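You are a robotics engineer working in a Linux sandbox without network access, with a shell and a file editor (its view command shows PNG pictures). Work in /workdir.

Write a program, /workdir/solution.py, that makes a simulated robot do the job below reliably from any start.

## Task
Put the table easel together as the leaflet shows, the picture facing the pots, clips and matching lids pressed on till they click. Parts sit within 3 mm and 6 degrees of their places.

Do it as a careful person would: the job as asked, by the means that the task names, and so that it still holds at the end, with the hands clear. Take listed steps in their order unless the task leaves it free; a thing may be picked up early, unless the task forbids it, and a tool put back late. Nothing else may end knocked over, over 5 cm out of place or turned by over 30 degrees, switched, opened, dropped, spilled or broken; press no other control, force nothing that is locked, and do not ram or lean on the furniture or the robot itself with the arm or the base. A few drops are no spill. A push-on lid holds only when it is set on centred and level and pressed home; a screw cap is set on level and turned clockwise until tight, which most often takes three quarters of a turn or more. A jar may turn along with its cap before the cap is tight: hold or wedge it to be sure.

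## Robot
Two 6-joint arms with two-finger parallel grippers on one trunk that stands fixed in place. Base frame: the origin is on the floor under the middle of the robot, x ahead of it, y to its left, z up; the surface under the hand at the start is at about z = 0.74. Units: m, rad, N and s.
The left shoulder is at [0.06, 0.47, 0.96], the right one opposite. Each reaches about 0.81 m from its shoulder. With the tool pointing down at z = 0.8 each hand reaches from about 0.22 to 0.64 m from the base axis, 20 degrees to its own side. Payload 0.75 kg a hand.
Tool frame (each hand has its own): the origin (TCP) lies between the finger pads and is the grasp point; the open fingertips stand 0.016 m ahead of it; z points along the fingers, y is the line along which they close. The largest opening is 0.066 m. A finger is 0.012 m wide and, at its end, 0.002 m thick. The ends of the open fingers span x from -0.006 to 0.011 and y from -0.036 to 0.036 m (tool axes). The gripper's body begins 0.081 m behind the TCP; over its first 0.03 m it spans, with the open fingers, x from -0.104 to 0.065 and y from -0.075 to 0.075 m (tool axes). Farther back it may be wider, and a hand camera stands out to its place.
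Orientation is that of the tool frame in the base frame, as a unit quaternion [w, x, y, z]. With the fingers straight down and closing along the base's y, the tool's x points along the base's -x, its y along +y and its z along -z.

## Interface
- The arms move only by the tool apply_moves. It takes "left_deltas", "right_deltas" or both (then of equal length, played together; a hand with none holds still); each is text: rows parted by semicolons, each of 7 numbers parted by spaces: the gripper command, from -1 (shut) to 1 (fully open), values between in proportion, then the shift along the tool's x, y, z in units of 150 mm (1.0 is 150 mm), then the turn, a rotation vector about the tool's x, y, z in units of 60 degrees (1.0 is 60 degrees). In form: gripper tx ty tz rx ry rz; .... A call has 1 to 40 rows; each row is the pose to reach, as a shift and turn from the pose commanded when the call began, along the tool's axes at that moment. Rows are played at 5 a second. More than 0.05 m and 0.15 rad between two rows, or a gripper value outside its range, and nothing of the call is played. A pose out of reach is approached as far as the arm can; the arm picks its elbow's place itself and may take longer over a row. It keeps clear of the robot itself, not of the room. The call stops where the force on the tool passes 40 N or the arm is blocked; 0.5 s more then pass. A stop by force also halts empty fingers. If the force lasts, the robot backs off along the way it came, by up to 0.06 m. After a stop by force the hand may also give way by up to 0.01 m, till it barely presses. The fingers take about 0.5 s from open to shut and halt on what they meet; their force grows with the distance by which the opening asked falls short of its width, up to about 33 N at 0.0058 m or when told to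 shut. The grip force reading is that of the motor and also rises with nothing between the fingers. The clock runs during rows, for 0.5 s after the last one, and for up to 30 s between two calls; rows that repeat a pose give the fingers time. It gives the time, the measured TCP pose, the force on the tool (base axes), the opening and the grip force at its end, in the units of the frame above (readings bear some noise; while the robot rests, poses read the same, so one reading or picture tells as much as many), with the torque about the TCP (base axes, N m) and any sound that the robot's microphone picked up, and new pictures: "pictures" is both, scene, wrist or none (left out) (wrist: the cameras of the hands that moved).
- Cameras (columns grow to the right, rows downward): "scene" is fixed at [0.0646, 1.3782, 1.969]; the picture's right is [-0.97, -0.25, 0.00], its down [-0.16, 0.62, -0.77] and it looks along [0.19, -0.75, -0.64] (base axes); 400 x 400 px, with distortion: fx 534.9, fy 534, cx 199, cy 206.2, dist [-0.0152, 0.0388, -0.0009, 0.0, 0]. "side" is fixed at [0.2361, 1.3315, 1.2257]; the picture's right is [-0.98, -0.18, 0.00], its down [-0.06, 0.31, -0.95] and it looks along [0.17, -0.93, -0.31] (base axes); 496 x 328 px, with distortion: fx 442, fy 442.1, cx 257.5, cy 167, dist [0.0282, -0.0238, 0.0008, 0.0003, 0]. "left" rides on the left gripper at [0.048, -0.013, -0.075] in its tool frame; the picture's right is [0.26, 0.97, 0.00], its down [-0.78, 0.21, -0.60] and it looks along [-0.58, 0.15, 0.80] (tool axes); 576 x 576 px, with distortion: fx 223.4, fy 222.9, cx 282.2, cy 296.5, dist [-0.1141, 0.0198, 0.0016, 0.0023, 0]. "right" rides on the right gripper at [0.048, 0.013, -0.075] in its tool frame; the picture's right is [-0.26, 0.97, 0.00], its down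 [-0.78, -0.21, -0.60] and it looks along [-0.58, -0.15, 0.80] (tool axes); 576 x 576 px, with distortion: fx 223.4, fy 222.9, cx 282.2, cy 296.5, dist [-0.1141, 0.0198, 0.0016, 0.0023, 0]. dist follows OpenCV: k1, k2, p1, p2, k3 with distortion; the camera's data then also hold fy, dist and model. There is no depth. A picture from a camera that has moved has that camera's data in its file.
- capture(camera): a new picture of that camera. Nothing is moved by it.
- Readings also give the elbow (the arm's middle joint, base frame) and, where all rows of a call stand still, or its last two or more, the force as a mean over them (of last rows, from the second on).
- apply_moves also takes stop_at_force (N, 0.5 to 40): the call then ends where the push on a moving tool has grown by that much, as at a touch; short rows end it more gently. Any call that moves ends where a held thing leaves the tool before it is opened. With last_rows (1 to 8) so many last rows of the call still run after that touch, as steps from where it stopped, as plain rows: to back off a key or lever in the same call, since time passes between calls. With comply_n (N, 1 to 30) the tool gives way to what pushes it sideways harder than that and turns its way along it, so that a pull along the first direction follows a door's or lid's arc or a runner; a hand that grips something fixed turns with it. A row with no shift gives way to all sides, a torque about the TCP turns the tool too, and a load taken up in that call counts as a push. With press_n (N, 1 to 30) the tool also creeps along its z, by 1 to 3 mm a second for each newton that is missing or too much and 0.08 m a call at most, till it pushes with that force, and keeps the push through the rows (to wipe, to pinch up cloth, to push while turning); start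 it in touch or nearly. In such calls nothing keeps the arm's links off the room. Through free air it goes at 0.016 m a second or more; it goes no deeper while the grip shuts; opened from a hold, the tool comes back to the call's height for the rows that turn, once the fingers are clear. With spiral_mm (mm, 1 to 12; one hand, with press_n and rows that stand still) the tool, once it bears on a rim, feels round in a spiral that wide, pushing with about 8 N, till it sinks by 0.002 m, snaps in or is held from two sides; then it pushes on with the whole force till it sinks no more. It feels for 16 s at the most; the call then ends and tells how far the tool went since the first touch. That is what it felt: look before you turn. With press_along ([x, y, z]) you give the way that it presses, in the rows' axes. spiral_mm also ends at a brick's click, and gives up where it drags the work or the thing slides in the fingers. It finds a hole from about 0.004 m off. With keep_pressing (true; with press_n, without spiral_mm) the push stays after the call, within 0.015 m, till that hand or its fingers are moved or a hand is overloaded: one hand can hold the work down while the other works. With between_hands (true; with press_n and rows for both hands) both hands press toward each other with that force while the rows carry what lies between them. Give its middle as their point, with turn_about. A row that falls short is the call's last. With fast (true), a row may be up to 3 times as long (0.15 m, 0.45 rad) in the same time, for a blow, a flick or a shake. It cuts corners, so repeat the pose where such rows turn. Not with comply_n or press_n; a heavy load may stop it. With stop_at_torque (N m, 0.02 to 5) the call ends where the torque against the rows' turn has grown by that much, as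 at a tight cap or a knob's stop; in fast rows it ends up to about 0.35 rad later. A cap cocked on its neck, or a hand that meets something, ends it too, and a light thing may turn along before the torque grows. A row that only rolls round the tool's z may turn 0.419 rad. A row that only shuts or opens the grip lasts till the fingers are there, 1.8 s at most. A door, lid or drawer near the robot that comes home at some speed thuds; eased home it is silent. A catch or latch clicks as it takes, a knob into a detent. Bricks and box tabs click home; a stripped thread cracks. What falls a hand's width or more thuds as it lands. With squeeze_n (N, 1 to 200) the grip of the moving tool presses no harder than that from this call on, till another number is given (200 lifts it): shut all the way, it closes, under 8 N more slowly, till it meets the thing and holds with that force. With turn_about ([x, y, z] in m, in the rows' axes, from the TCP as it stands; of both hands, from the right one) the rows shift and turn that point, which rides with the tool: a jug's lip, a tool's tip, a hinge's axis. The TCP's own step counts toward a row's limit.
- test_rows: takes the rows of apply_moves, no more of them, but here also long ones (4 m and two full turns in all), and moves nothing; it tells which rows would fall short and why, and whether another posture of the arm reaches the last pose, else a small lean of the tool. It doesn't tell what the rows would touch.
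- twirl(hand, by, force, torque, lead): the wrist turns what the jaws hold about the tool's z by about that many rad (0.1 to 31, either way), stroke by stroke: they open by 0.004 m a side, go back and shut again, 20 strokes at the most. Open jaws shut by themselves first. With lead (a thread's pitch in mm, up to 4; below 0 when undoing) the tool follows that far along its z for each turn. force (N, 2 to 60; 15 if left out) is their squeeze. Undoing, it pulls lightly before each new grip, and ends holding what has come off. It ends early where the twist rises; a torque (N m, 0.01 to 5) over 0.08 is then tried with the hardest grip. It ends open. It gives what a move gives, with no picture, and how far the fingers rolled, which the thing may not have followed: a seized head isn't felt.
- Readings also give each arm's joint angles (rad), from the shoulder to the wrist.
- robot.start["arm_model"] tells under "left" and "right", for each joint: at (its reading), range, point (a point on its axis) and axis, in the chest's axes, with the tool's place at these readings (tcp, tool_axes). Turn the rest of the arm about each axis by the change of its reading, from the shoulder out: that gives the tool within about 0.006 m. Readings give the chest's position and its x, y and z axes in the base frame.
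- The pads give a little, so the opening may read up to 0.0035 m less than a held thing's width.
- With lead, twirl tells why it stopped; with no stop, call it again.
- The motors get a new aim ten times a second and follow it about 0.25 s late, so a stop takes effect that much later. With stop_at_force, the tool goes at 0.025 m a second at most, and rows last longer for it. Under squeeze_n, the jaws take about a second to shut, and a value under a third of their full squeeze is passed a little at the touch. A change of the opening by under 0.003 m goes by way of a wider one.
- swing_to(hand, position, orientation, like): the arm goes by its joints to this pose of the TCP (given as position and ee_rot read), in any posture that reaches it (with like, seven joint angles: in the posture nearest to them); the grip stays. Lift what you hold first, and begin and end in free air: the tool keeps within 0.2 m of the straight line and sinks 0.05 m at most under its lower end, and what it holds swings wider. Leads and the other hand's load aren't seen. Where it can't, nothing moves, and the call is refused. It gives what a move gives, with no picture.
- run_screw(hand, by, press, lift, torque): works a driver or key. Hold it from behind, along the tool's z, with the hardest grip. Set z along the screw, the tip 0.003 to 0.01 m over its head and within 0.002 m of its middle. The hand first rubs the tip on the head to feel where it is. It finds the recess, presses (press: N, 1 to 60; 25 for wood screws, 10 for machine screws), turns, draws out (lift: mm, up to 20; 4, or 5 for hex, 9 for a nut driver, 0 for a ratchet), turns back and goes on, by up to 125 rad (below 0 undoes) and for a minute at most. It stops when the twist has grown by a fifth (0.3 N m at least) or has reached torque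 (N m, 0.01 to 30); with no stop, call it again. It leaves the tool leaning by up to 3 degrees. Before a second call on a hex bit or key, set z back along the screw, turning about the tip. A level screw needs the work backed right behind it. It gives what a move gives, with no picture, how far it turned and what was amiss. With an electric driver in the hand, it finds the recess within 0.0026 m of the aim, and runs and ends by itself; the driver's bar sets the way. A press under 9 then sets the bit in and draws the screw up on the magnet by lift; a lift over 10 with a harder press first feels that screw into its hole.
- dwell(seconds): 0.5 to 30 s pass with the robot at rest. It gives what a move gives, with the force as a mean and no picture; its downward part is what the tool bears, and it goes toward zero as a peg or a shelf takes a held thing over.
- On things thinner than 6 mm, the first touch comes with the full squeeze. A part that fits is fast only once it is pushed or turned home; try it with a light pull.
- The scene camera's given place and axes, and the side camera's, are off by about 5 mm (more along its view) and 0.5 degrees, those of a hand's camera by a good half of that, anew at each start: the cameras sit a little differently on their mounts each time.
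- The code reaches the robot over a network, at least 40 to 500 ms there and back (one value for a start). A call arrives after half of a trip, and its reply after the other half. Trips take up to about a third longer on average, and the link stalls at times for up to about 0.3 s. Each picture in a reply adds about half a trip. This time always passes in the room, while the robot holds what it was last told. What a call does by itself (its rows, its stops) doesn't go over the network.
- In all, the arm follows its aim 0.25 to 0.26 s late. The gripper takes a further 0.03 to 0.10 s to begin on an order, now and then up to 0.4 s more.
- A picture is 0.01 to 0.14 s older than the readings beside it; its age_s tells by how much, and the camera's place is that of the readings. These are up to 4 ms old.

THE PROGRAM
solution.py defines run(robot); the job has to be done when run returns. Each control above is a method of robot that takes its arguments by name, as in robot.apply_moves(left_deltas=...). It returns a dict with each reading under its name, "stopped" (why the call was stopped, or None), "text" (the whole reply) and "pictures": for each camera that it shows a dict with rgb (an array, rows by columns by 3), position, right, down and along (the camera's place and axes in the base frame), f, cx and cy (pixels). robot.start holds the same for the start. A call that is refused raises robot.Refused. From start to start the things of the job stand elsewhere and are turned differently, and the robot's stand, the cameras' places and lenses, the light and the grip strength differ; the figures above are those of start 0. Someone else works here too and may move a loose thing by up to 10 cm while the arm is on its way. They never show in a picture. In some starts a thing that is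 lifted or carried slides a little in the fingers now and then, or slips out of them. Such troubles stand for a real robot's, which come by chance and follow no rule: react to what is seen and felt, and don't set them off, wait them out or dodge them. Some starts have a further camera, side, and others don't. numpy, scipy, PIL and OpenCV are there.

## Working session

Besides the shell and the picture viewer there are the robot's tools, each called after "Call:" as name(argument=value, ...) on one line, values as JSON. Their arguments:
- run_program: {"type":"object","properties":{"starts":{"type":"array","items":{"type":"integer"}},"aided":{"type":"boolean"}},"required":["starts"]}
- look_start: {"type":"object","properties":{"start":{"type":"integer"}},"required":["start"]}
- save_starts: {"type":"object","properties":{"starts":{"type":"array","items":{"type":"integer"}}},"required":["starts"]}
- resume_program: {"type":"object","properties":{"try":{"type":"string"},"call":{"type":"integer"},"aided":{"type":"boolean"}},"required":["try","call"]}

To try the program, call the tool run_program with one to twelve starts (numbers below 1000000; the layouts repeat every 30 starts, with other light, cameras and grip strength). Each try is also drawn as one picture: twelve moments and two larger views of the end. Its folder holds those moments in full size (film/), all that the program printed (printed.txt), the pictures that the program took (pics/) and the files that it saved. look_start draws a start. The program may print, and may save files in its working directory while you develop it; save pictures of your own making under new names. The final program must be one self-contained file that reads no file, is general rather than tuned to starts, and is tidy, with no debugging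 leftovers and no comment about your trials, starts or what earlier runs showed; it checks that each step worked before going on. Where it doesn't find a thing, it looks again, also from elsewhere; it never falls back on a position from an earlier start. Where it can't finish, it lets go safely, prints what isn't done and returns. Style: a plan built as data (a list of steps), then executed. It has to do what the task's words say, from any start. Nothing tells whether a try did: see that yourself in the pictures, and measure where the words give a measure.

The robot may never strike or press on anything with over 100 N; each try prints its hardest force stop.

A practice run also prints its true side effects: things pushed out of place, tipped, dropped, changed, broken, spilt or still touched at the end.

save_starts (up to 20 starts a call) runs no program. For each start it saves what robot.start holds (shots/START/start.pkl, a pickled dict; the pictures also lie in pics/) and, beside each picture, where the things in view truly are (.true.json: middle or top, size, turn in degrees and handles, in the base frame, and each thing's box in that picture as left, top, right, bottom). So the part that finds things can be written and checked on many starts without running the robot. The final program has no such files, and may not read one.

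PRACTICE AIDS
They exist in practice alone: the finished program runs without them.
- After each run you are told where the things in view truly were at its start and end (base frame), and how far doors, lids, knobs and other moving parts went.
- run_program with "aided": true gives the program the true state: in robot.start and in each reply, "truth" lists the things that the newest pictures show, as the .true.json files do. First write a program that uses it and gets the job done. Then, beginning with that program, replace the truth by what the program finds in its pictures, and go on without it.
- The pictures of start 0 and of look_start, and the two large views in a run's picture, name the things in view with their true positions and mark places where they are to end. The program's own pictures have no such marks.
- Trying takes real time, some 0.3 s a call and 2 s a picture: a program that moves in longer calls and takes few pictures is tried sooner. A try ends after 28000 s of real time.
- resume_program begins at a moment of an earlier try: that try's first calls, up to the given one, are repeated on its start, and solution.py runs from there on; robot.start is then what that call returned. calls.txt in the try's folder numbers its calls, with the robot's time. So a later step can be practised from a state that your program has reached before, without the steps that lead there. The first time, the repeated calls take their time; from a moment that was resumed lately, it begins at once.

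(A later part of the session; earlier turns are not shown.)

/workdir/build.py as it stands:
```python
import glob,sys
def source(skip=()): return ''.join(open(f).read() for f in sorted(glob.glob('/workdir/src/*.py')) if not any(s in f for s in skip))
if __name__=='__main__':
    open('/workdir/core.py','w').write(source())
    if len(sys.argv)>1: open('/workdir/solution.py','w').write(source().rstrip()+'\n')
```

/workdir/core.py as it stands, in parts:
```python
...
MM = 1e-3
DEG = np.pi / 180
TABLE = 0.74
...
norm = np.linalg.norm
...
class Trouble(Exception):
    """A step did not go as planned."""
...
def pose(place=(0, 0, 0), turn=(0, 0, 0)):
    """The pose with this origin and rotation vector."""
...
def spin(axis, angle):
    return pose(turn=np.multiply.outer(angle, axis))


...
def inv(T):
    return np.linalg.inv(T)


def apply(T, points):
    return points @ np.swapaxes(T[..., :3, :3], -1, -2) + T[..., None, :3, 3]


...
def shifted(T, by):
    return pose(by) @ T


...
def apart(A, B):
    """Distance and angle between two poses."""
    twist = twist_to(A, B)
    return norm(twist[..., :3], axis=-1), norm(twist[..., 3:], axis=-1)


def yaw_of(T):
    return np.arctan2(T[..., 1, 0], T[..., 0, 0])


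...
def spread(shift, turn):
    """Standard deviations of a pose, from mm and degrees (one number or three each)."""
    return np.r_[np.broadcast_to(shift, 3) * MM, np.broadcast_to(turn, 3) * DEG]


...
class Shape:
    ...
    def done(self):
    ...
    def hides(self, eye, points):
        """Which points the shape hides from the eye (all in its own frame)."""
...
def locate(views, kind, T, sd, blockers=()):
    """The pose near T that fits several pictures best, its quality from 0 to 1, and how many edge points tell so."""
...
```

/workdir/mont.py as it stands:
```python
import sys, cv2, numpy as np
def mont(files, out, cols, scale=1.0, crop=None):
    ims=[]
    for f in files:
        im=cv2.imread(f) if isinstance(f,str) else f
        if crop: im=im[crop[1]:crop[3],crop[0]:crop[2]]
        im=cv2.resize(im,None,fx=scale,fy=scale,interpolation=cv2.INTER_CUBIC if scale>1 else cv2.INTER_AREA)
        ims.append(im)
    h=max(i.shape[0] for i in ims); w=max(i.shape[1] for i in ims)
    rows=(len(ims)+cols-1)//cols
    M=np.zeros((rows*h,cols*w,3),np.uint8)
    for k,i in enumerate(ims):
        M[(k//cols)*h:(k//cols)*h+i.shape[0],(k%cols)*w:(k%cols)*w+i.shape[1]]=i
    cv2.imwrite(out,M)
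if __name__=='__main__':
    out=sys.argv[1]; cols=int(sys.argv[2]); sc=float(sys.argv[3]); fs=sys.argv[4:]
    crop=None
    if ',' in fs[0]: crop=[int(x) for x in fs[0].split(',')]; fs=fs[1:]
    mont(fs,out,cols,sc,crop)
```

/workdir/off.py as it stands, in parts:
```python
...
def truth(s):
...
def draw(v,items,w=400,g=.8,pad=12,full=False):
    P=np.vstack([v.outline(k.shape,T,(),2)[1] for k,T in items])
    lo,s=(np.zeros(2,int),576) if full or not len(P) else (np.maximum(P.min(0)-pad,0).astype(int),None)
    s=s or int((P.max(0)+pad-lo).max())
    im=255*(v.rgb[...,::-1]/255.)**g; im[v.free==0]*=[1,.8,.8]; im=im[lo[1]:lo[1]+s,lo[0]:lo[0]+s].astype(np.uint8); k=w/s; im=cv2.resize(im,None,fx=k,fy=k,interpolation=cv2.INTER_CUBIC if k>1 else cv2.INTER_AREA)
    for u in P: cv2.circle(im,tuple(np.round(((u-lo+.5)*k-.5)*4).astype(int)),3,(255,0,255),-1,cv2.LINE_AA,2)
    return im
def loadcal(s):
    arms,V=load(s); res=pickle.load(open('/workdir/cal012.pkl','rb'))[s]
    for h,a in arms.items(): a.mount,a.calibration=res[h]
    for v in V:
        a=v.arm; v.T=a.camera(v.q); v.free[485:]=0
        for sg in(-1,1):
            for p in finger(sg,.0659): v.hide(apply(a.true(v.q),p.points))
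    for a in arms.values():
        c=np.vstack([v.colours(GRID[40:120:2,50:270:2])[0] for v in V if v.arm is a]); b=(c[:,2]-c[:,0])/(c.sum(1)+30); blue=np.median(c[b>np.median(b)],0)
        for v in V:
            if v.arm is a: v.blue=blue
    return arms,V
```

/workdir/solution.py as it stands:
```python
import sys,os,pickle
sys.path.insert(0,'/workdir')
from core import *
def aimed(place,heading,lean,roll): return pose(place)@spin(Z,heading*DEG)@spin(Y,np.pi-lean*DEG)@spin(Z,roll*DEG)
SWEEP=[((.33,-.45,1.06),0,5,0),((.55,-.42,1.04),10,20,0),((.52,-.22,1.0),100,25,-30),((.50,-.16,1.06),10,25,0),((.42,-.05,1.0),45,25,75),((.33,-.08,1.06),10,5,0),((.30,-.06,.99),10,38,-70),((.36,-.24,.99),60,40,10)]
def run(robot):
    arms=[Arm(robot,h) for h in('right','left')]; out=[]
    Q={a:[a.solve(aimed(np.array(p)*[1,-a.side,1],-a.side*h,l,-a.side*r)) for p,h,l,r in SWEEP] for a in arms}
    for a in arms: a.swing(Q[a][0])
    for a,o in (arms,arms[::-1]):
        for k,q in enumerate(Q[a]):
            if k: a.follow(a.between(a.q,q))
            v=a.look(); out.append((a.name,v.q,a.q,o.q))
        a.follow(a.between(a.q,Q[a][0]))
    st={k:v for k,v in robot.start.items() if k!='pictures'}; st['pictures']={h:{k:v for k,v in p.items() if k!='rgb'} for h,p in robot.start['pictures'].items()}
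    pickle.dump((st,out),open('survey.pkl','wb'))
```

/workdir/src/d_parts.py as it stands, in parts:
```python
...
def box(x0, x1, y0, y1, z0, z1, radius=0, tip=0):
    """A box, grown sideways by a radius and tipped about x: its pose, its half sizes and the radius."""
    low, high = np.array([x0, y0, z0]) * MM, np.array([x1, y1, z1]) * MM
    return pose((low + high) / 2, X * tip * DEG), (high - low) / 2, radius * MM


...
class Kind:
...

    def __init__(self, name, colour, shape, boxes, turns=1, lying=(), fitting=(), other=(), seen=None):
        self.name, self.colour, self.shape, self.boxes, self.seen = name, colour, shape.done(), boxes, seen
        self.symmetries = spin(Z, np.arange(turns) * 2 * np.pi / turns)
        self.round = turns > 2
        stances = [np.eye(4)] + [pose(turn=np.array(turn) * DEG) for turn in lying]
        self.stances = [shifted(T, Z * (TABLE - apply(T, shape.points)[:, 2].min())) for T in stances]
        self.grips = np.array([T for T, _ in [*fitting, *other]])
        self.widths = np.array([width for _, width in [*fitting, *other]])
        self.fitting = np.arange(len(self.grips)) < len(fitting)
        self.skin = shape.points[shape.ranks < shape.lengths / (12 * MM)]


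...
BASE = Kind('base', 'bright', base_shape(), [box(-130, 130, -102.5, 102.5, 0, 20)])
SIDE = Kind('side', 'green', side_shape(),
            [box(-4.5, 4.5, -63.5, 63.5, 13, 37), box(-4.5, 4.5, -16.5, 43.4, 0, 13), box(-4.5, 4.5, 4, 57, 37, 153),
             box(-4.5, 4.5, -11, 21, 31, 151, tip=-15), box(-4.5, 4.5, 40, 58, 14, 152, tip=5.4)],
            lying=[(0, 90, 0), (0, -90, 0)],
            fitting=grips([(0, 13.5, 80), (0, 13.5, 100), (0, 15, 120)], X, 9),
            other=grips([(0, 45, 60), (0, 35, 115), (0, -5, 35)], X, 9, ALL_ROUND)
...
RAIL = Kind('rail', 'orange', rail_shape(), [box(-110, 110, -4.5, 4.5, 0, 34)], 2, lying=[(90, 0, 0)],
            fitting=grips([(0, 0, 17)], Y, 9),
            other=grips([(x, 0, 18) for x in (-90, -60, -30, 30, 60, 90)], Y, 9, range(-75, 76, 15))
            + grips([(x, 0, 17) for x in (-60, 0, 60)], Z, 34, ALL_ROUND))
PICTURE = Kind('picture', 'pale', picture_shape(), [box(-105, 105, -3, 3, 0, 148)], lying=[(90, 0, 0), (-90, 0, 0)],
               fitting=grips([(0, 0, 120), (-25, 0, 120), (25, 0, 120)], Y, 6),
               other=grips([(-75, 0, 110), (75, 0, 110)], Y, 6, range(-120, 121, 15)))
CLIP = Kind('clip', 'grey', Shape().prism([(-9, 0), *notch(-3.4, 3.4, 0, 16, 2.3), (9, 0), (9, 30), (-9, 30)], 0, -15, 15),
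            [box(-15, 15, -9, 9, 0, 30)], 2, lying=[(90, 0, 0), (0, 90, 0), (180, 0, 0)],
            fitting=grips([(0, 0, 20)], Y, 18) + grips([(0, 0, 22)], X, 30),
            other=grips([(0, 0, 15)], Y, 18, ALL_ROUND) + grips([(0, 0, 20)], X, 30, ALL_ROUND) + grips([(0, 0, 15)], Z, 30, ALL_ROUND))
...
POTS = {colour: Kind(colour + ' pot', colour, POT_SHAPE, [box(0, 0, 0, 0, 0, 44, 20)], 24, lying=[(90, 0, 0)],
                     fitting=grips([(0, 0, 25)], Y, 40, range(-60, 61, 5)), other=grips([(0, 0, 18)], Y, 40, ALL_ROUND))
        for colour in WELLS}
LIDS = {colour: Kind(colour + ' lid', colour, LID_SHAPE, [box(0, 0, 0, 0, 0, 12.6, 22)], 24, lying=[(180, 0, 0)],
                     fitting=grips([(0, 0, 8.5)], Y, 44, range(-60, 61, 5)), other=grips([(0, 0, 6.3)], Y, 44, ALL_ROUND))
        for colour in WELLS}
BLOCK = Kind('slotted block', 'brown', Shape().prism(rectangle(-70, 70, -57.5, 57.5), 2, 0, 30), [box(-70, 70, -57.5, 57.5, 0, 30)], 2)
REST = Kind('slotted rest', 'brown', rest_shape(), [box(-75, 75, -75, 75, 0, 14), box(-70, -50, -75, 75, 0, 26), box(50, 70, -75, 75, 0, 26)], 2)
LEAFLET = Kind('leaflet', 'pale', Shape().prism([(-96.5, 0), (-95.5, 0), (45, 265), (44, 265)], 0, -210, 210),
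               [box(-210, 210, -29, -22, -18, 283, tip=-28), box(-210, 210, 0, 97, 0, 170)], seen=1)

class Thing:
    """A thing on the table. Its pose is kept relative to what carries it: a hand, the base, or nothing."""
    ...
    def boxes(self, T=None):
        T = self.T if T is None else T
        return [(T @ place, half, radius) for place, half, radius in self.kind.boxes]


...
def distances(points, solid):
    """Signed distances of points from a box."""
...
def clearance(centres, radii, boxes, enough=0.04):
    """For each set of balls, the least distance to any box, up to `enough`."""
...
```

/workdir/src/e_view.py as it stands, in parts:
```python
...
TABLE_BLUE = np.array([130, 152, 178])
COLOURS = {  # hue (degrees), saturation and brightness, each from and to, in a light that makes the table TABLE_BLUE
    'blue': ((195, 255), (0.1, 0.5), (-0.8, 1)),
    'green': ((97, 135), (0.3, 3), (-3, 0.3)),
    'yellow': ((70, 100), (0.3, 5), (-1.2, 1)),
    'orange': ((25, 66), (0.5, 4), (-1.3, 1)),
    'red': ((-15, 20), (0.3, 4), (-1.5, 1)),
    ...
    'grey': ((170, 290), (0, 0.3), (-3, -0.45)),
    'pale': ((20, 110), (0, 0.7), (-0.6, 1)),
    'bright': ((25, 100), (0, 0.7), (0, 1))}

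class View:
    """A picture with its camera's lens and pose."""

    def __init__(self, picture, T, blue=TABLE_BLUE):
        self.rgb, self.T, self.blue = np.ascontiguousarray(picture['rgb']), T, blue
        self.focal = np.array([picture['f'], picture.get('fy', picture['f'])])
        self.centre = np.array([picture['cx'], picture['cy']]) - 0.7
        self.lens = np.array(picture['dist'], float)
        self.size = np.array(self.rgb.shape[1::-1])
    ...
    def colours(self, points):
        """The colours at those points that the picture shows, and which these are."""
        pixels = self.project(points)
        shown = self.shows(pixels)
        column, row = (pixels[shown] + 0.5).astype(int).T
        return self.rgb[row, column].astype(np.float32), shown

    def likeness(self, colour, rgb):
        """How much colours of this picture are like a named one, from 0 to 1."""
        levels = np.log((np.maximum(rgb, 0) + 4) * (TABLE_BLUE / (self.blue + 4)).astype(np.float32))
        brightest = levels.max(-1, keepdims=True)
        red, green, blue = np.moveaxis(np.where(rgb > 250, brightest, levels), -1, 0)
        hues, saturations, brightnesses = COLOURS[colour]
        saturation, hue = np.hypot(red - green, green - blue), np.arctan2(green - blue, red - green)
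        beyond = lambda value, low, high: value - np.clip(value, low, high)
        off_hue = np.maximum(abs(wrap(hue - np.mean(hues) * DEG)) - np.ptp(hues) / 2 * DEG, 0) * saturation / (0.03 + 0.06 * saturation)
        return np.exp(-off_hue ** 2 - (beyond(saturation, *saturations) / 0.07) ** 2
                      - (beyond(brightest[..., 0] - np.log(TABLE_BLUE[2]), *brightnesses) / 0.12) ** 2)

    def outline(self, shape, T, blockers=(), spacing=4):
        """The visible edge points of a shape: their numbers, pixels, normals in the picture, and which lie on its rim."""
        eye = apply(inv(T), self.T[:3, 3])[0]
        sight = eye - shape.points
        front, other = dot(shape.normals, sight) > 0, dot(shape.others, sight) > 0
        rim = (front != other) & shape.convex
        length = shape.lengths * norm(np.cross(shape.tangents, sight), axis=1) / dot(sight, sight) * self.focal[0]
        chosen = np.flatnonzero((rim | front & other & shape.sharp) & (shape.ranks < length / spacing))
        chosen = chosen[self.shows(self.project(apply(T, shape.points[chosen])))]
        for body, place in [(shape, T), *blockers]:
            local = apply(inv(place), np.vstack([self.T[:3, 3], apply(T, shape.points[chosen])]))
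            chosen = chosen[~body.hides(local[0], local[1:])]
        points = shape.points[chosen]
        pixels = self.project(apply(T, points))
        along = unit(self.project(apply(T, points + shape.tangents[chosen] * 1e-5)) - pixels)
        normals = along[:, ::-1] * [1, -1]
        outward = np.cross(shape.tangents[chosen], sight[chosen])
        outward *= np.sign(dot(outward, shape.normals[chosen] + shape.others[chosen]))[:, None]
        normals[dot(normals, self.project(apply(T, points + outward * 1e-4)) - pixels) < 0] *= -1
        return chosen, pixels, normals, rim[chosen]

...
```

View /workdir/v/a.png

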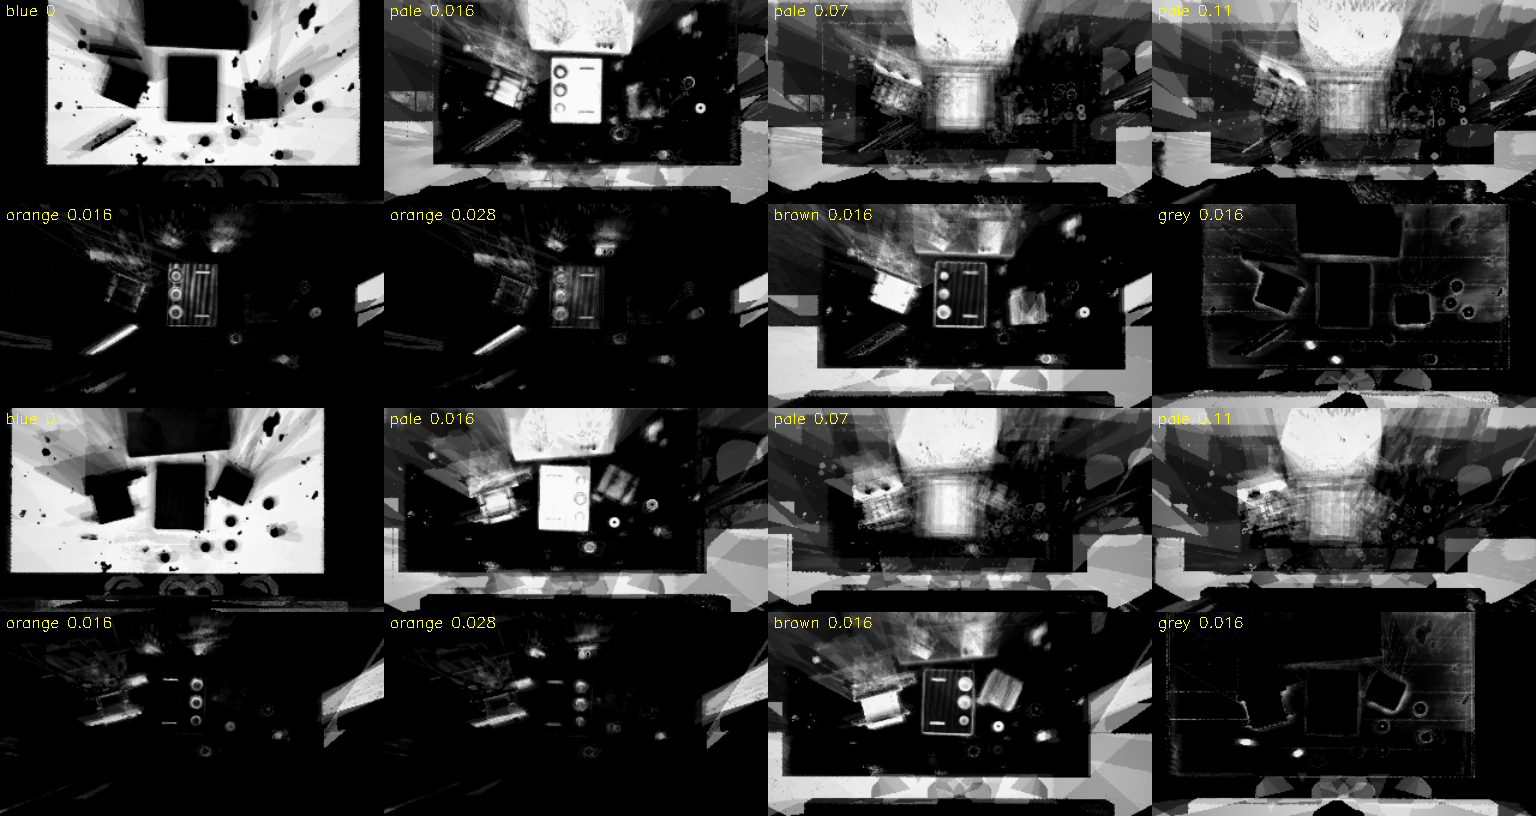

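```bash
cd /workdir && cat > src/f_seek.py <<'E'
# ---------------------------------------------------------------- finding things anywhere on the table

CELL = 5 * MM
GRID = np.stack(np.meshgrid(np.arange(0.1, 1.1, CELL), np.arange(-0.8, 0.8, CELL), [TABLE], indexing='ij'), -1)[:, :, 0]
LEVELS = np.array([6, 16, 28, 40, 70, 110]) * MM


def blockers_of(things):
    return [(thing.kind.shape, thing.T) for thing in things]


def clearest(views, kind, T, blockers, most=4):
    """Those few views that show most of a thing."""
    counts = np.array([len(view.outline(kind.shape, T, blockers)[0]) for view in views])
    return [views[k] for k in np.argsort(-counts)[:most] if counts[k] >= max(10, counts.max() / 4)]


class Evidence:
    """Maps of an area of the table, at several heights, of how well the pictures agree on a colour."""

    def __init__(self, views, known=(), area=np.ones(GRID.shape[:2], bool)):
        self.views, self.known, self.area, self.samples = views, list(known), area, {}

    def sample(self, view, level, pale):
        """Cells that a view shows at a height, with their colours. Looking for pale things, rays onto known ones are left out."""
        if (view, level, pale) not in self.samples:
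            cells, eye = np.flatnonzero(self.area), view.T[:3, 3]
            rgb, shown = view.colours(GRID.reshape(-1, 3)[cells] + Z * level)
            cells = cells[shown]
            for thing in self.known:
                if pale or thing.kind.shape.high[2] > 0.1:
                    local = apply(inv(thing.T), np.vstack([eye, GRID.reshape(-1, 3)[cells] + Z * level]))
                    shown = ~thing.kind.shape.hides(local[0], local[1:] + (local[1:] - local[0]) * 3 * pale)
                    cells, rgb = cells[shown], rgb[shown]
            self.samples[view, level, pale] = cells.astype(np.int32), rgb
        return self.samples[view, level, pale]

    def of(self, colour, level):
        total, weight = np.zeros(self.area.size), np.full(self.area.size, 0.2)
        for view in self.views:
            cells, rgb = self.sample(view, level, colour == 'pale')
            rays = view.T[:3, 3] - GRID.reshape(-1, 3)[cells] - Z * level
            worth = abs(rays[:, 2]) / (0.2 + norm(rays, axis=1)) ** 2
            total[cells] += worth * view.likeness(colour, rgb)
            weight[cells] += worth
        agreed = (total / weight).reshape(self.area.shape).astype(np.float32)
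        for solid in [solid for thing in self.known for solid in thing.boxes()]:
            agreed[distances(GRID + Z * level, solid) < 4 * MM] = 0
        return agreed

    def table(self):
        """The cells that belong to the table."""
        blue = cv2.morphologyEx((self.of('blue', 0) > 0.5).astype(np.uint8), cv2.MORPH_OPEN, np.ones((5, 5)))
        _, labels, sizes, _ = cv2.connectedComponentsWithStats(blue)
        cells = np.argwhere(blue * (sizes[labels, cv2.CC_STAT_AREA] > 1500))
        if not len(cells):
            raise Trouble('the table is not in view')
        corners = cv2.boxPoints(cv2.minAreaRect(cells[:, ::-1].astype(np.int32)))
        return cv2.fillConvexPoly(np.zeros_like(blue), np.rint(corners).astype(np.int32), 1) > 0

    def guesses(self, kind):
        """The poses at which a thing's colour fills its outline and stops there, best first."""
        reach = np.arange(-int(kind.shape.radius / CELL) - 5, int(kind.shape.radius / CELL) + 6) * CELL
        patch = np.stack(np.meshgrid(reach, reach, [TABLE], indexing='ij'), -1)[:, :, 0]
        found = []
        for lying, stance in enumerate(kind.stances):
            height = 0.02 if kind is LEAFLET else apply(stance, kind.skin)[:, 2].max() - TABLE
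            levels = {LEVELS[abs(LEVELS - share * height).argmin()] for share in (0.35, 0.75)}
            maps = {level: self.of(kind.colour, level) for level in levels}
            turns = 1 if lying else len(kind.symmetries)
            poses = spin(Z, np.arange(0, 360 / turns, 15 if turns > 2 else 10) * DEG) @ stance
            poses = shifted(poses, -apply(poses, kind.shape.middle)[:, 0] * [1, 1, 0])
            scores = np.zeros((len(poses), *GRID.shape[:2]), np.float32)
            for (score, T), level in itertools.product(zip(scores, poses), levels):
                gap = np.min([distances(patch + Z * min(level, height), solid) for solid in Thing(kind, T).boxes()], 0)
                inside, around = gap < 2.5 * MM, (gap > 10 * MM) & (gap < 24 * MM)
                score += cv2.filter2D(maps[level], -1, inside / inside.sum() - 0.8 * around / around.sum()) / len(levels)
            best = scores.max(0)
            for i, j in np.argwhere((best == cv2.dilate(best, np.ones((7, 7)))) & (best > 0.12)):
                T = shifted(poses[scores[:, i, j].argmax()], GRID[i, j] * [1, 1, 0])
                found.append((best[i, j] - 0.06 * bool(lying), T))
        return [T for _, T in sorted(found, key=lambda guess: -guess[0])]

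    def find(self, kind, tries=7):
        """A thing of this kind that is not known yet, or None."""
        blockers, results = blockers_of(self.known), []
        for guess in self.guesses(kind)[:tries]:
            middle = apply(guess, kind.shape.middle)[0]
            for T in ways_round(kind, guess):
                T, sd = self.seated(kind, T, middle)
                views = clearest(self.views, kind, T, blockers)
                if views:
                    T, quality, count = locate(views, kind, T, sd, blockers)
                    T, quality, count = locate(views, kind, T, sd / 2, blockers) if 0.4 < quality < 0.8 else (T, quality, count)
                    if clearance(apply(T, kind.skin)[None], 0, [solid for thing in self.known for solid in thing.boxes()]) > -0.018:
                        results.append((quality - 3 / (count + 1), len(results), T))
            if results and max(results)[0] > 0.78:
                break
        if results and max(results)[0] > 0.55:
            self.known.append(Thing(kind, max(results)[2]))
            self.known[-1].quality = sorted(r[0] for r in results)[::-1]
            return self.known[-1]

    def seated(self, kind, T, middle):
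        """A guess lifted onto what may bear it, and how unsure it is."""
        if kind in (SIDE, PICTURE, RAIL):
            return shifted(T, Z * 0.01), spread([9, 9, 8], [4, 4, 6])
        if kind is LEAFLET:
            return T, spread([15, 15, 2], [0.5, 0.5, 5])
        floors = [apply(thing.T, thing.kind.skin)[:, 2].max() for thing in self.known if thing.kind in (BASE, BLOCK, REST)
                  and distances(np.r_[middle[:2], TABLE + 0.005], thing.boxes()[0]) < 0]
        return (shifted(T, Z * (max(floors) - TABLE)), spread(7, [5, 5, 10])) if floors else (T, spread([6, 6, 1.5], [0.7, 0.7, 10]))


def ways_round(kind, T):
    """The poses of a thing that fill the same outline as T."""
    about_middle = lambda turn: T @ pose(kind.shape.middle) @ turn @ pose(-kind.shape.middle)
    if kind is RAIL and abs(T[2, 2]) > 0.7:
        return [T, about_middle(spin(X, np.pi))]
    if kind in (BLOCK, REST) or kind.round and T[2, 2] > 0.7:
        return [T]
    return [T, about_middle(spin(T[2, :3], np.pi / (2 if kind is CLIP else 1)))]


E
python3 - <<'E'
p='/workdir/src/d_parts.py'; s=open(p).read()
s=s.replace(", seen=None):","):").replace("self.boxes, self.seen = name, colour, shape.done(), boxes, seen","self.boxes = name, colour, shape.done(), boxes").replace("box(-210, 210, 0, 97, 0, 170)], seen=1)","box(-210, 210, -90, 97, 0, 12), box(-210, 210, 0, 97, 0, 170)])")
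open(p,'w').write(s)
p='/workdir/src/e_view.py'; s=open(p).read()
s=s.replace("'pale': ((20, 110), (0, 0.7), (-0.6, 1))","'pale': ((10, 100), (0, 3), (-0.9, 1))").replace("return self.rgb[row, column].astype(np.float32), shown","return self.rgb[row, column], shown").replace("np.maximum(rgb, 0) + 4)","np.maximum(rgb, 0, dtype=np.float32) + 4)")
open(p,'w').write(s)
E
sed -i 's/c=np.vstack(\[v.colours(GRID\[40:120:2,50:270:2\])\[0\] for v in V if v.arm is a\])/c=np.vstack([v.colours(GRID[40:120:2,50:270:2])[0] for v in V if v.arm is a]).astype(float)/' off.py
python3 build.py
cat > t3.py <<'E'
from off import *
import sys
for s in map(int,sys.argv[1:]):
    arms,V=loadcal(s); TT=truth(s); t0=time.time(); out=[]
    area=Evidence(V).table(); known=[t for t in TT if t.kind is BASE]
    for grp in [LEAFLET,SIDE,SIDE],[PICTURE],[BLOCK,REST,RAIL,RAIL,*POTS.values(),*LIDS.values(),CLIP,CLIP]:
      E=Evidence(V,known,area)
      for k in grp:
        f=E.find(k); mine=[t for t in TT if t.kind is k]; n=k.name[:3]+k.name[-1]
        if not f: out.append(n+':NONE'); continue
        e=[(norm(apply(f.T,k.shape.middle)-apply(t.T,k.shape.middle))*1e3,apart(f.T@k.symmetries,t.T)[1].min()/DEG) for t in mine]
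        out.append(n+':%d'%(f.quality[0]*100)+('(%d)'%(f.quality[1]*100) if len(f.quality)>1 else '')+('/%d/%d'%min(e) if e and (min(e)[0]>3 or min(e)[1]>3 and not k.round or min(e)[1]>20) else ''))
      known=E.known
    print(s,round(time.time()-t0),*out,flush=True)
E
python3 t3.py 0 2 5 7 9 13 > o1.txt & python3 t3.py 18 19 21 26 28 29 > o2.txt; wait; cat o1.txt o2.txt
```

```text
0 29 leat:81(53) side:81(29) side:79(38) pice:60(58)/950/72 slok:83(55) slot:NONE rail:72(68) rail:NONE yelt:66(44) redt:73(44) brot:56(39) yeld:81 redd:84 brod:85 clip:74(64) clip:76(64)/2/3
2 27 leat:70(70) side:81(26) side:82(25) pice:NONE slok:90(59) slot:NONE rail:85(77) rail:82(71) yelt:66(51) redt:77(58) brot:67(54) yeld:73(41) redd:83 brod:89 clip:80(35) clip:87(43)
5 23 leat:84(63) side:84(54) side:83(26) pice:63(60)/974/106 slok:91 slot:77(55) rail:93(83) rail:89(78)/3/0 yelt:84 redt:78 brot:70(40) yeld:88/3/0 redd:88/3/3 brod:87 clip:88(32) clip:62(59)/4/90
7 24 leat:83(63) side:84(18) side:83(21) pice:NONE slok:91(57) slot:NONE rail:90(82) rail:95(90) yelt:82 redt:75(56) brot:68(33) yeld:84 redd:87 brod:87 clip:85(32) clip:90(43)
9 22 leat:91(58) side:85(55) side:81(38) pice:56(55)/957/90 slok:88(67) slot:NONE rail:88(79) rail:91(85) yelt:83 redt:82 brot:65(51) yeld:89 redd:89 brod:87 clip:86(37) clip:86(43)
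13 31 leat:83(57) side:80(25) side:86(29) pice:59(53)/715/169 slok:92(64) slot:71(18) rail:71(68)/3/0 rail:75(73)/3/178 yelt:77(50) redt:66(46) brot:64(50) yeld:72(41) redd:86 brod:78 clip:84(47) clip:88(39)
18 24 leat:85(56) side:87(24) side:82(32) pice:61(56)/988/59 slok:89(61) slot:NONE rail:88(80) rail:90(81) yelt:75(51) redt:74(39) brot:63(56) yeld:86 redd:87 brod:89 clip:82(33) clip:84(42)
19 29 leat:82(55) side:77(76)/3/0 side:76(47)/3/0 pice:NONE slok:91(59)/3/0 slot:70(32) rail:95(81) rail:94(86) yelt:71(41)/4/1 redt:64(46) brot:65(37) yeld:85/3/0 redd:90 brod:77(57)/3/4 clip:80(36) clip:82(33)
21 27 leat:78(58) side:83(30) side:83(31) pice:63(63)/924/75 slok:88 slot:NONE rail:69(61) rail:72(33)/1/179 yelt:69(45) redt:78 brot:64(43) yeld:84 redd:87 brod:83 clip:84(45) clip:79(46)
26 24 leat:89(63) side:82(26) side:85(34) pice:NONE slok:92 slot:69(36) rail:92(77) rail:NONE yelt:76(47) redt:74(44) brot:69(36) yeld:86 redd:88 brod:87 clip:90(34) clip:88(38)
28 25 leat:83(36)/21/2 side:82(27) side:78(36)/3/0 pice:58(51)/982/92 slok:90 slot:66(16) rail:91(81)/3/3 rail:NONE yelt:73(35)/3/4 redt:67(52) brot:66(41) yeld:84 redd:85 brod:79(34)/3/5 clip:87(37) clip:72(59)
29 32 leat:76(51) side:84(34) side:83(29) pice:55(49)/485/169 slok:92(60) slot:69(16) rail:NONE rail:NONE yelt:75(46) redt:72(58) brot:71(48) yeld:86 redd:86 brod:88 clip:70(67) clip:67(64)
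```

```bash
cd /workdir && cat > t4.py <<'E'
from off import *
ims=[]
for s in (0,5,29):
    arms,V=loadcal(s); TT=truth(s)
    t=[t for t in TT if t.kind is REST][0]; bl=blockers_of([x for x in TT if x is not t and x.kind is not LEAFLET])
    for v in clearest(V,REST,t.T,bl,2): ims.append(draw(v,[(REST,t.T)],460))
for s in (0,5,29):
    arms,V=loadcal(s); TT=truth(s)
    t=[t for t in TT if t.kind is POTS['brown' if s else 'red']][0]
    v=clearest(V,t.kind,t.T,[],2)[0]; T=locate([v],t.kind,t.T,spread(3,1))[0]; ims.append(draw(v,[(t.kind,T)],460))
mont(ims,'v/a.png',3)
E
python3 t4.py
```

```text
(no output)
```

View /workdir/v/a.png

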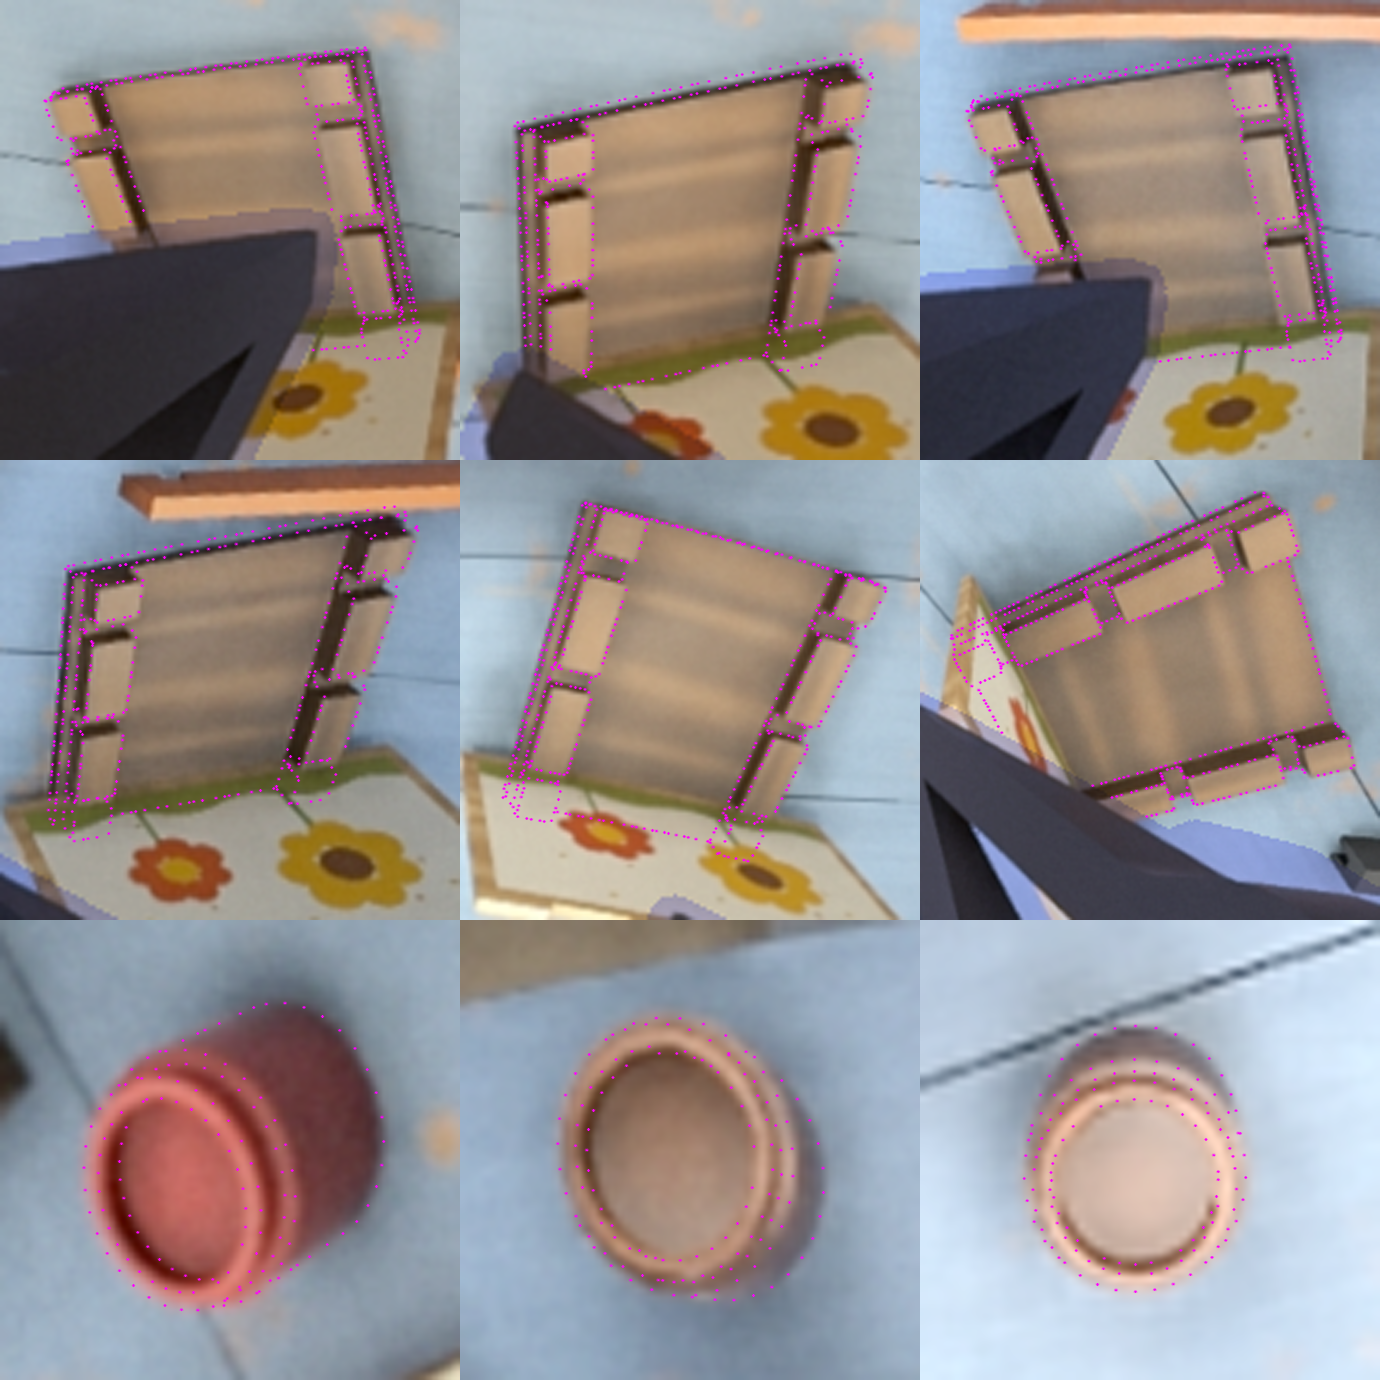

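```bash
cd /workdir && cat > t4.py <<'E'
from off import *
ims=[]
for s in (0,2,13,29):
    arms,V=loadcal(s); TT=truth(s)
    area=Evidence(V).table(); E=Evidence(V,[t for t in TT if t.kind in (BASE,SIDE)],area); E.find(LEAFLET); E=Evidence(V,E.known,area)
    t=[t for t in TT if t.kind is PICTURE][0]
    G=E.guesses(PICTURE); print(s,t.T[:2,3],round(yaw_of(t.T)/DEG),[(*(g[:2,3]*1e3).round().astype(int).tolist(),round(yaw_of(g)/DEG)) for g in G[:8]])
    bl=blockers_of(E.known); print(locate(clearest(V,PICTURE,t.T,bl),PICTURE,t.T,spread([9,9,8],[4,4,6]),bl)[1:])
    for c,l in [('pale',.04),('pale',.07),('pale',.11),('orange',.028)]:
        im=cv2.cvtColor((E.of(c,l)[::-1,::-1]*255).astype(np.uint8),8); im=cv2.resize(im,None,fx=1.2,fy=1.2); cv2.putText(im,'%s %g'%(c,l),(5,15),0,.5,(0,255,255)); ims.append(im)
mont(ims,'v/a.png',4)
E
python3 t4.py
```

```text
0 [0.511 0.344] -73 [(380, 334, 110), (515, 264, -170), (215, 495, 90), (215, 595, 90), (315, 690, 0), (315, -595, 0), (670, -595, 0), (215, -495, 90)]
(np.float64(0.851790814454127), np.int64(591))
2 [0.67  0.291] -77 [(555, 249, 110), (545, 276, -90), (545, 246, -90), (415, 595, 0), (465, 595, 0), (690, 189, -160), (1015, 295, 90), (415, -685, 0)]
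(np.float64(0.8998633435797567), np.int64(556))
13 [0.508 0.162] -80 [(385, 159, 100), (320, 595, 0), (385, 146, -90), (210, -490, 90), (220, 495, 90), (210, -595, 90), (495, 79, 180), (310, -690, 0)]
(np.float64(0.8970606134574352), np.int64(856))
29 [0.443 0.206] -100 [(320, 226, -100), (315, 224, 90), (315, 545, 0), (215, -490, 90), (215, -220, 90), (215, -645, 90), (410, 545, 0), (440, 545, 0)]
(np.float64(0.8425835759160358), np.int64(713))
```

View /workdir/v/a.png

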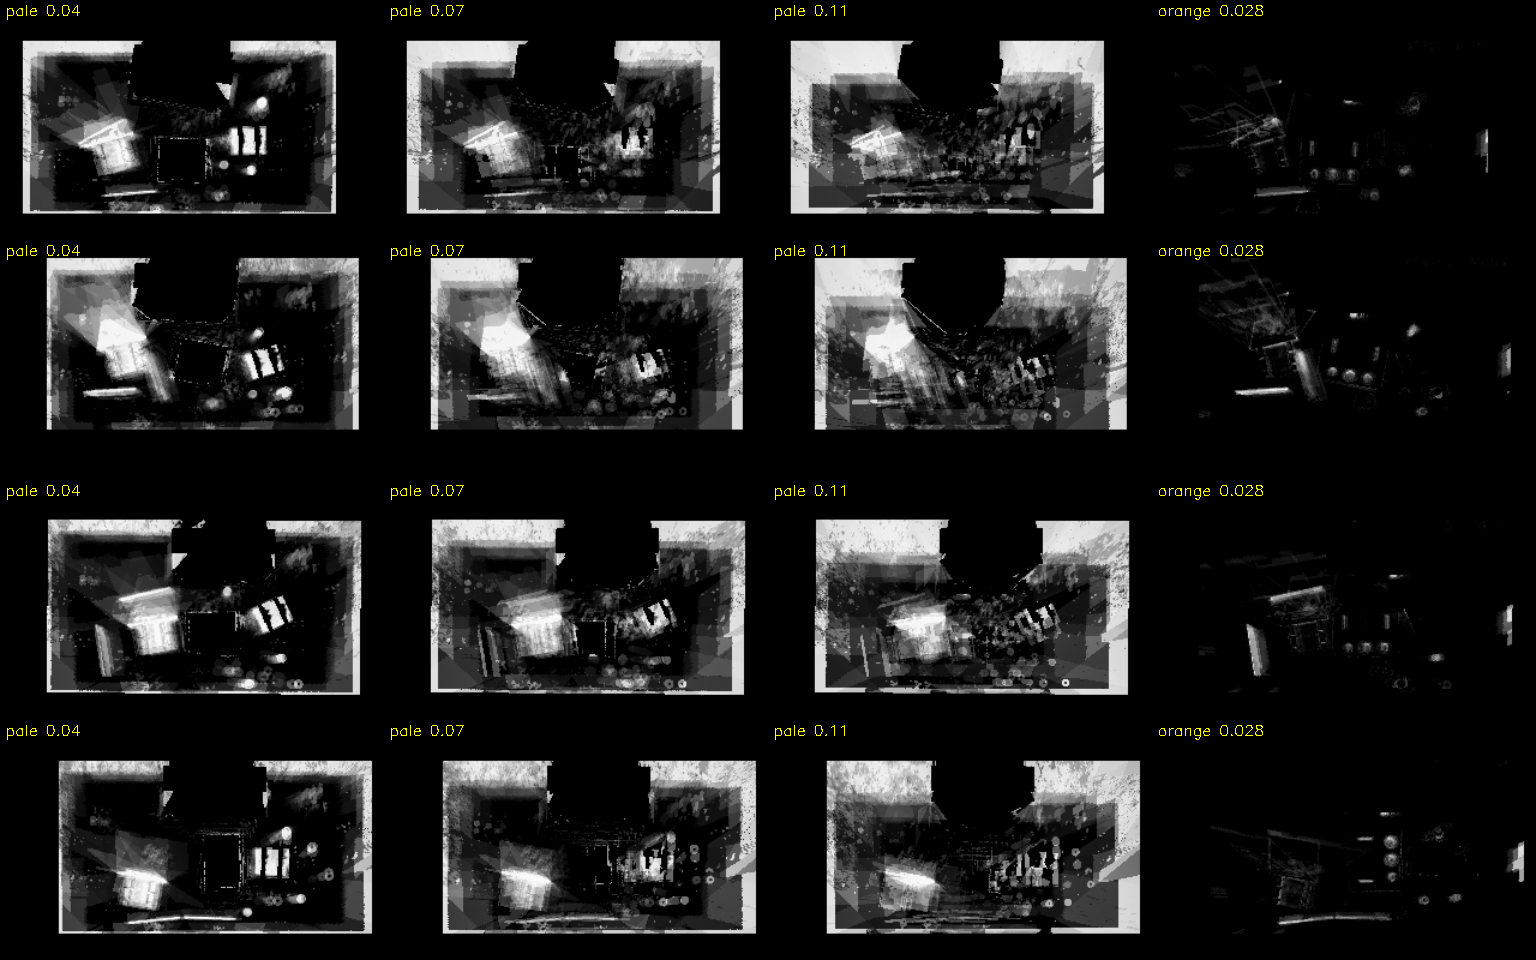

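```bash
cd /workdir && python3 - <<'E'
p='/workdir/src/e_view.py'; s=open(p).read()
a=s.index('    def likeness'); b=s.index('    def outline')
s=s[:a]+'''    def likeness(self, colour, rgb):
        """How much colours of this picture are like a named one, from 0 to 1; overexposed ones may be brighter than they read."""
        levels = np.log((np.maximum(rgb, 0, dtype=np.float32) + 4) * (TABLE_BLUE / (self.blue + 4)).astype(np.float32))
        likeness, clipped = named_likeness(colour, levels), (rgb > 249).any(-1)
        for more in ((0.3, 0.3, 0), (0.45, 0.15, 0), (0.15, 0.1, 0)):
            likeness[clipped] = np.maximum(likeness[clipped], named_likeness(colour, levels[clipped] + (rgb[clipped] > 249) * more))
        return likeness

'''+s[b:]
s=s.replace('''class View:''','''def named_likeness(colour, levels):
    red, green, blue = np.moveaxis(levels, -1, 0)
    hues, saturations, brightnesses = COLOURS[colour]
    saturation, hue = np.hypot(red - green, green - blue), np.arctan2(green - blue, red - green) / DEG
    brightness = np.maximum(np.maximum(red, green), blue) - np.log(TABLE_BLUE[2], dtype=np.float32)
    off_hue = np.maximum(abs((hue - sum(hues) / 2 + 180) % 360 - 180) - (hues[1] - hues[0]) / 2, 0) * DEG
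    beyond = lambda value, low, high: value - np.clip(value, low, high)
    return np.exp(-(off_hue * saturation / (0.03 + 0.06 * saturation)) ** 2 - (beyond(saturation, *saturations) / 0.07) ** 2
                  - (beyond(brightness, *brightnesses) / 0.12) ** 2)


class View:''')
open(p,'w').write(s)
p='/workdir/src/f_seek.py'; s=open(p).read()
s=s.replace('''        return [T for _, T in sorted(found, key=lambda guess: -guess[0])]
''','''        slots = [rest.T @ pose((0, y, 0.004)) for rest in self.known for y in (0.052, -0.052, 0) if rest.kind is REST]
        found += [(1 if kind is PICTURE else 0.3, T) for T in slots if kind in (PICTURE, RAIL)]
        return [T for _, T in sorted(found, key=lambda guess: -guess[0])]
''')
s=s.replace('''            cells = cells[shown]
            for thing''','''            cells = cells[shown]
            if pale:
                landing = eye + (GRID.reshape(-1, 3)[cells] + Z * level - eye) * (eye[2] - TABLE) / max(eye[2] - TABLE - level, 0.01)
                i, j = np.clip(np.rint((landing - GRID[0, 0])[:, :2] / CELL).astype(int), 0, np.subtract(self.area.shape, 1)).T
                cells, rgb = cells[self.area[i, j]], rgb[self.area[i, j]]
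            for thing''').replace("Looking for pale things, rays onto known ones are left out.","For pale things, only rays onto the bare table count.")
s=s.replace("return shifted(T, Z * 0.01), spread([9, 9, 8], [4, 4, 6])","return shifted(T, Z * 0.01), spread([*(8 + 14 * abs(T[:2, 0]) * (kind is not SIDE)), 8], [4, 4, 6])")
s=s.replace("max(results)[0] > 0.55:","max(results)[0] > (0.4 if kind is REST else 0.55):")
open(p,'w').write(s)
E
python3 build.py; sed -i 's/for grp in .*/for grp in [LEAFLET,SIDE,SIDE],[BLOCK,REST],[PICTURE],[RAIL,RAIL,*POTS.values(),*LIDS.values(),CLIP,CLIP]:/' t3.py
python3 t3.py 0 2 5 7 9 13 > o1.txt & python3 t3.py 18 19 21 26 28 29 > o2.txt; wait; cat o1.txt o2.txt; python3 -m cProfile -s tottime t3.py 7 | head -25
```

```text
0 29 leat:81(53) side:81(36) side:79(36) slok:83(63) slot:42(19)/2/89 pice:84(82) rail:88(86) rail:79(74) yelt:66(44) redt:74(45) brot:57(38) yeld:82 redd:84 brod:84 clip:86(29) clip:75(62)/2/3
2 32 leat:65(46) side:81(25) side:81(23) slok:90(61) slot:40(17) pice:NONE rail:87(78) rail:83(71) yelt:67(50) redt:77(40) brot:67(53) yeld:81 redd:83 brod:89 clip:81(36) clip:87(42)
5 24 leat:86(62) side:84(25) side:83(24) slok:91 slot:77(55) pice:89(87)/3/0 rail:95(85) rail:91(80)/3/0 yelt:84 redt:79 brot:70(40) yeld:88/3/0 redd:88/3/3 brod:88 clip:87(33) clip:61(59)/4/90
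7 26 leat:75(51) side:85(24) side:83(20) slok:90(58) slot:40(24)/5/89 pice:93(92) rail:90(81) rail:91(81)/3/1 yelt:83 redt:74(37) brot:68(55) yeld:84 redd:87 brod:87 clip:86(29) clip:90(41)
9 21 leat:88(47) side:85(24) side:80(39) slok:89(67) slot:45/1/89 pice:88(88) rail:88(77) rail:91(82) yelt:86 redt:82 brot:64(50) yeld:89 redd:89 brod:87 clip:86(39) clip:86(45)
13 24 leat:82(56) side:80(28) side:86(32) slok:92(64) slot:70(19) pice:92(86) rail:93(84) rail:73(71)/3/0 yelt:77(48) redt:66(54) brot:64(49) yeld:89 redd:87 brod:79 clip:84(48) clip:88(34)
18 29 leat:86(72) side:87(28) side:83(66) slok:89(62) slot:43(17)/5/89 pice:NONE rail:88(80) rail:90(81) yelt:75(48) redt:74(39) brot:63(56) yeld:85 redd:87 brod:88 clip:82(33) clip:84(43)
19 33 leat:70(58) side:77(76)/3/0 side:76(48)/3/0 slok:90(57)/3/0 slot:70(32) pice:90(88) rail:94(82) rail:94(86) yelt:70(42)/4/1 redt:66(46) brot:65(50) yeld:85/3/0 redd:90 brod:80/3/4 clip:80(34) clip:81(32)
21 29 leat:70(55) side:83(32) side:83(27) slok:88 slot:41(37)/52/0 pice:89(75) rail:85(77) rail:81(70) yelt:69(45) redt:78 brot:64(38) yeld:85 redd:87 brod:82 clip:84(45) clip:79(45)
26 25 leat:83(58) side:82(26) side:85(33) slok:92 slot:70(36) pice:93(91) rail:93(80) rail:NONE yelt:78 redt:75(45) brot:69(38) yeld:85 redd:88 brod:87 clip:90(34) clip:88(43)
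28 22 leat:83(37)/21/2 side:82(29) side:79(27)/3/0 slok:90 slot:66(15) pice:88(86) rail:87(77)/4/1 rail:91(82)/2/3 yelt:73(46)/3/5 redt:68(52) brot:66(40) yeld:84 redd:86 brod:79(33)/3/5 clip:87(36) clip:85(36)
29 21 leat:74(52) side:84(32) side:83(26) slok:92(59) slot:69(15) pice:85(81) rail:94(85) rail:87(81)/12/1 yelt:78 redt:73(43) brot:71(49) yeld:88 redd:86 brod:87 clip:80(38) clip:87(36)
7 17 leat:83(52) side:84(23) side:83(22) slok:91(57) slot:40(21)/5/89 pice:93(92) rail:90(84) rail:89(81)/4/1 yelt:83 redt:75(55) brot:70(47) yeld:84 redd:87 brod:87 clip:85(31) clip:90(45)
         10291340 function calls (10274069 primitive calls) in 17.832 seconds

   Ordered by: internal time

   ncalls  tottime  percall  cumtime  percall filename:lineno(function)
     1557    3.704    0.002    3.704    0.002 {filter2D}
     4239    1.873    0.000    1.911    0.000 core.py:420(distances)
   207558    1.352    0.000    1.352    0.000 {method 'reduce' of 'numpy.ufunc' objects}
       59    0.660    0.011    5.362    0.091 core.py:726(of)
    21348    0.650    0.000    2.503    0.000 core.py:250(hides)
      142    0.637    0.004    1.289    0.009 core.py:584(search)
    13249    0.573    0.000    0.640    0.000 core.py:492(project)
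      944    0.491    0.001    2.169    0.002 core.py:708(sample)
    42707    0.441    0.000    1.432    0.000 numeric.py:1556(cross)
   292333    0.394    0.000    0.618    0.000 numeric.py:1420(normalize_axis_tuple)
     7296    0.388    0.000    0.521    0.000 core.py:470(named_likeness)
    93596    0.274    0.000    0.962    0.000 _linalg.py:2623(norm)
   142433    0.264    0.000    0.982    0.000 numeric.py:1482(moveaxis)
    54781    0.250    0.000    0.312    0.000 core.py:55(apply)
    22331    0.245    0.000    0.358    0.000 _index_tricks_impl.py:344(__getitem__)
     3300    0.241    0.000    0.241    0.000 {remap}
     2231    0.239    0.000    3.059    0.001 core.py:524(outline)
    12875    0.201    0.000    0.689    0.000 core.py:70(twist_to)
     1824    0.182    0.000    0.877    0.000 core.py:516(likeness)
```

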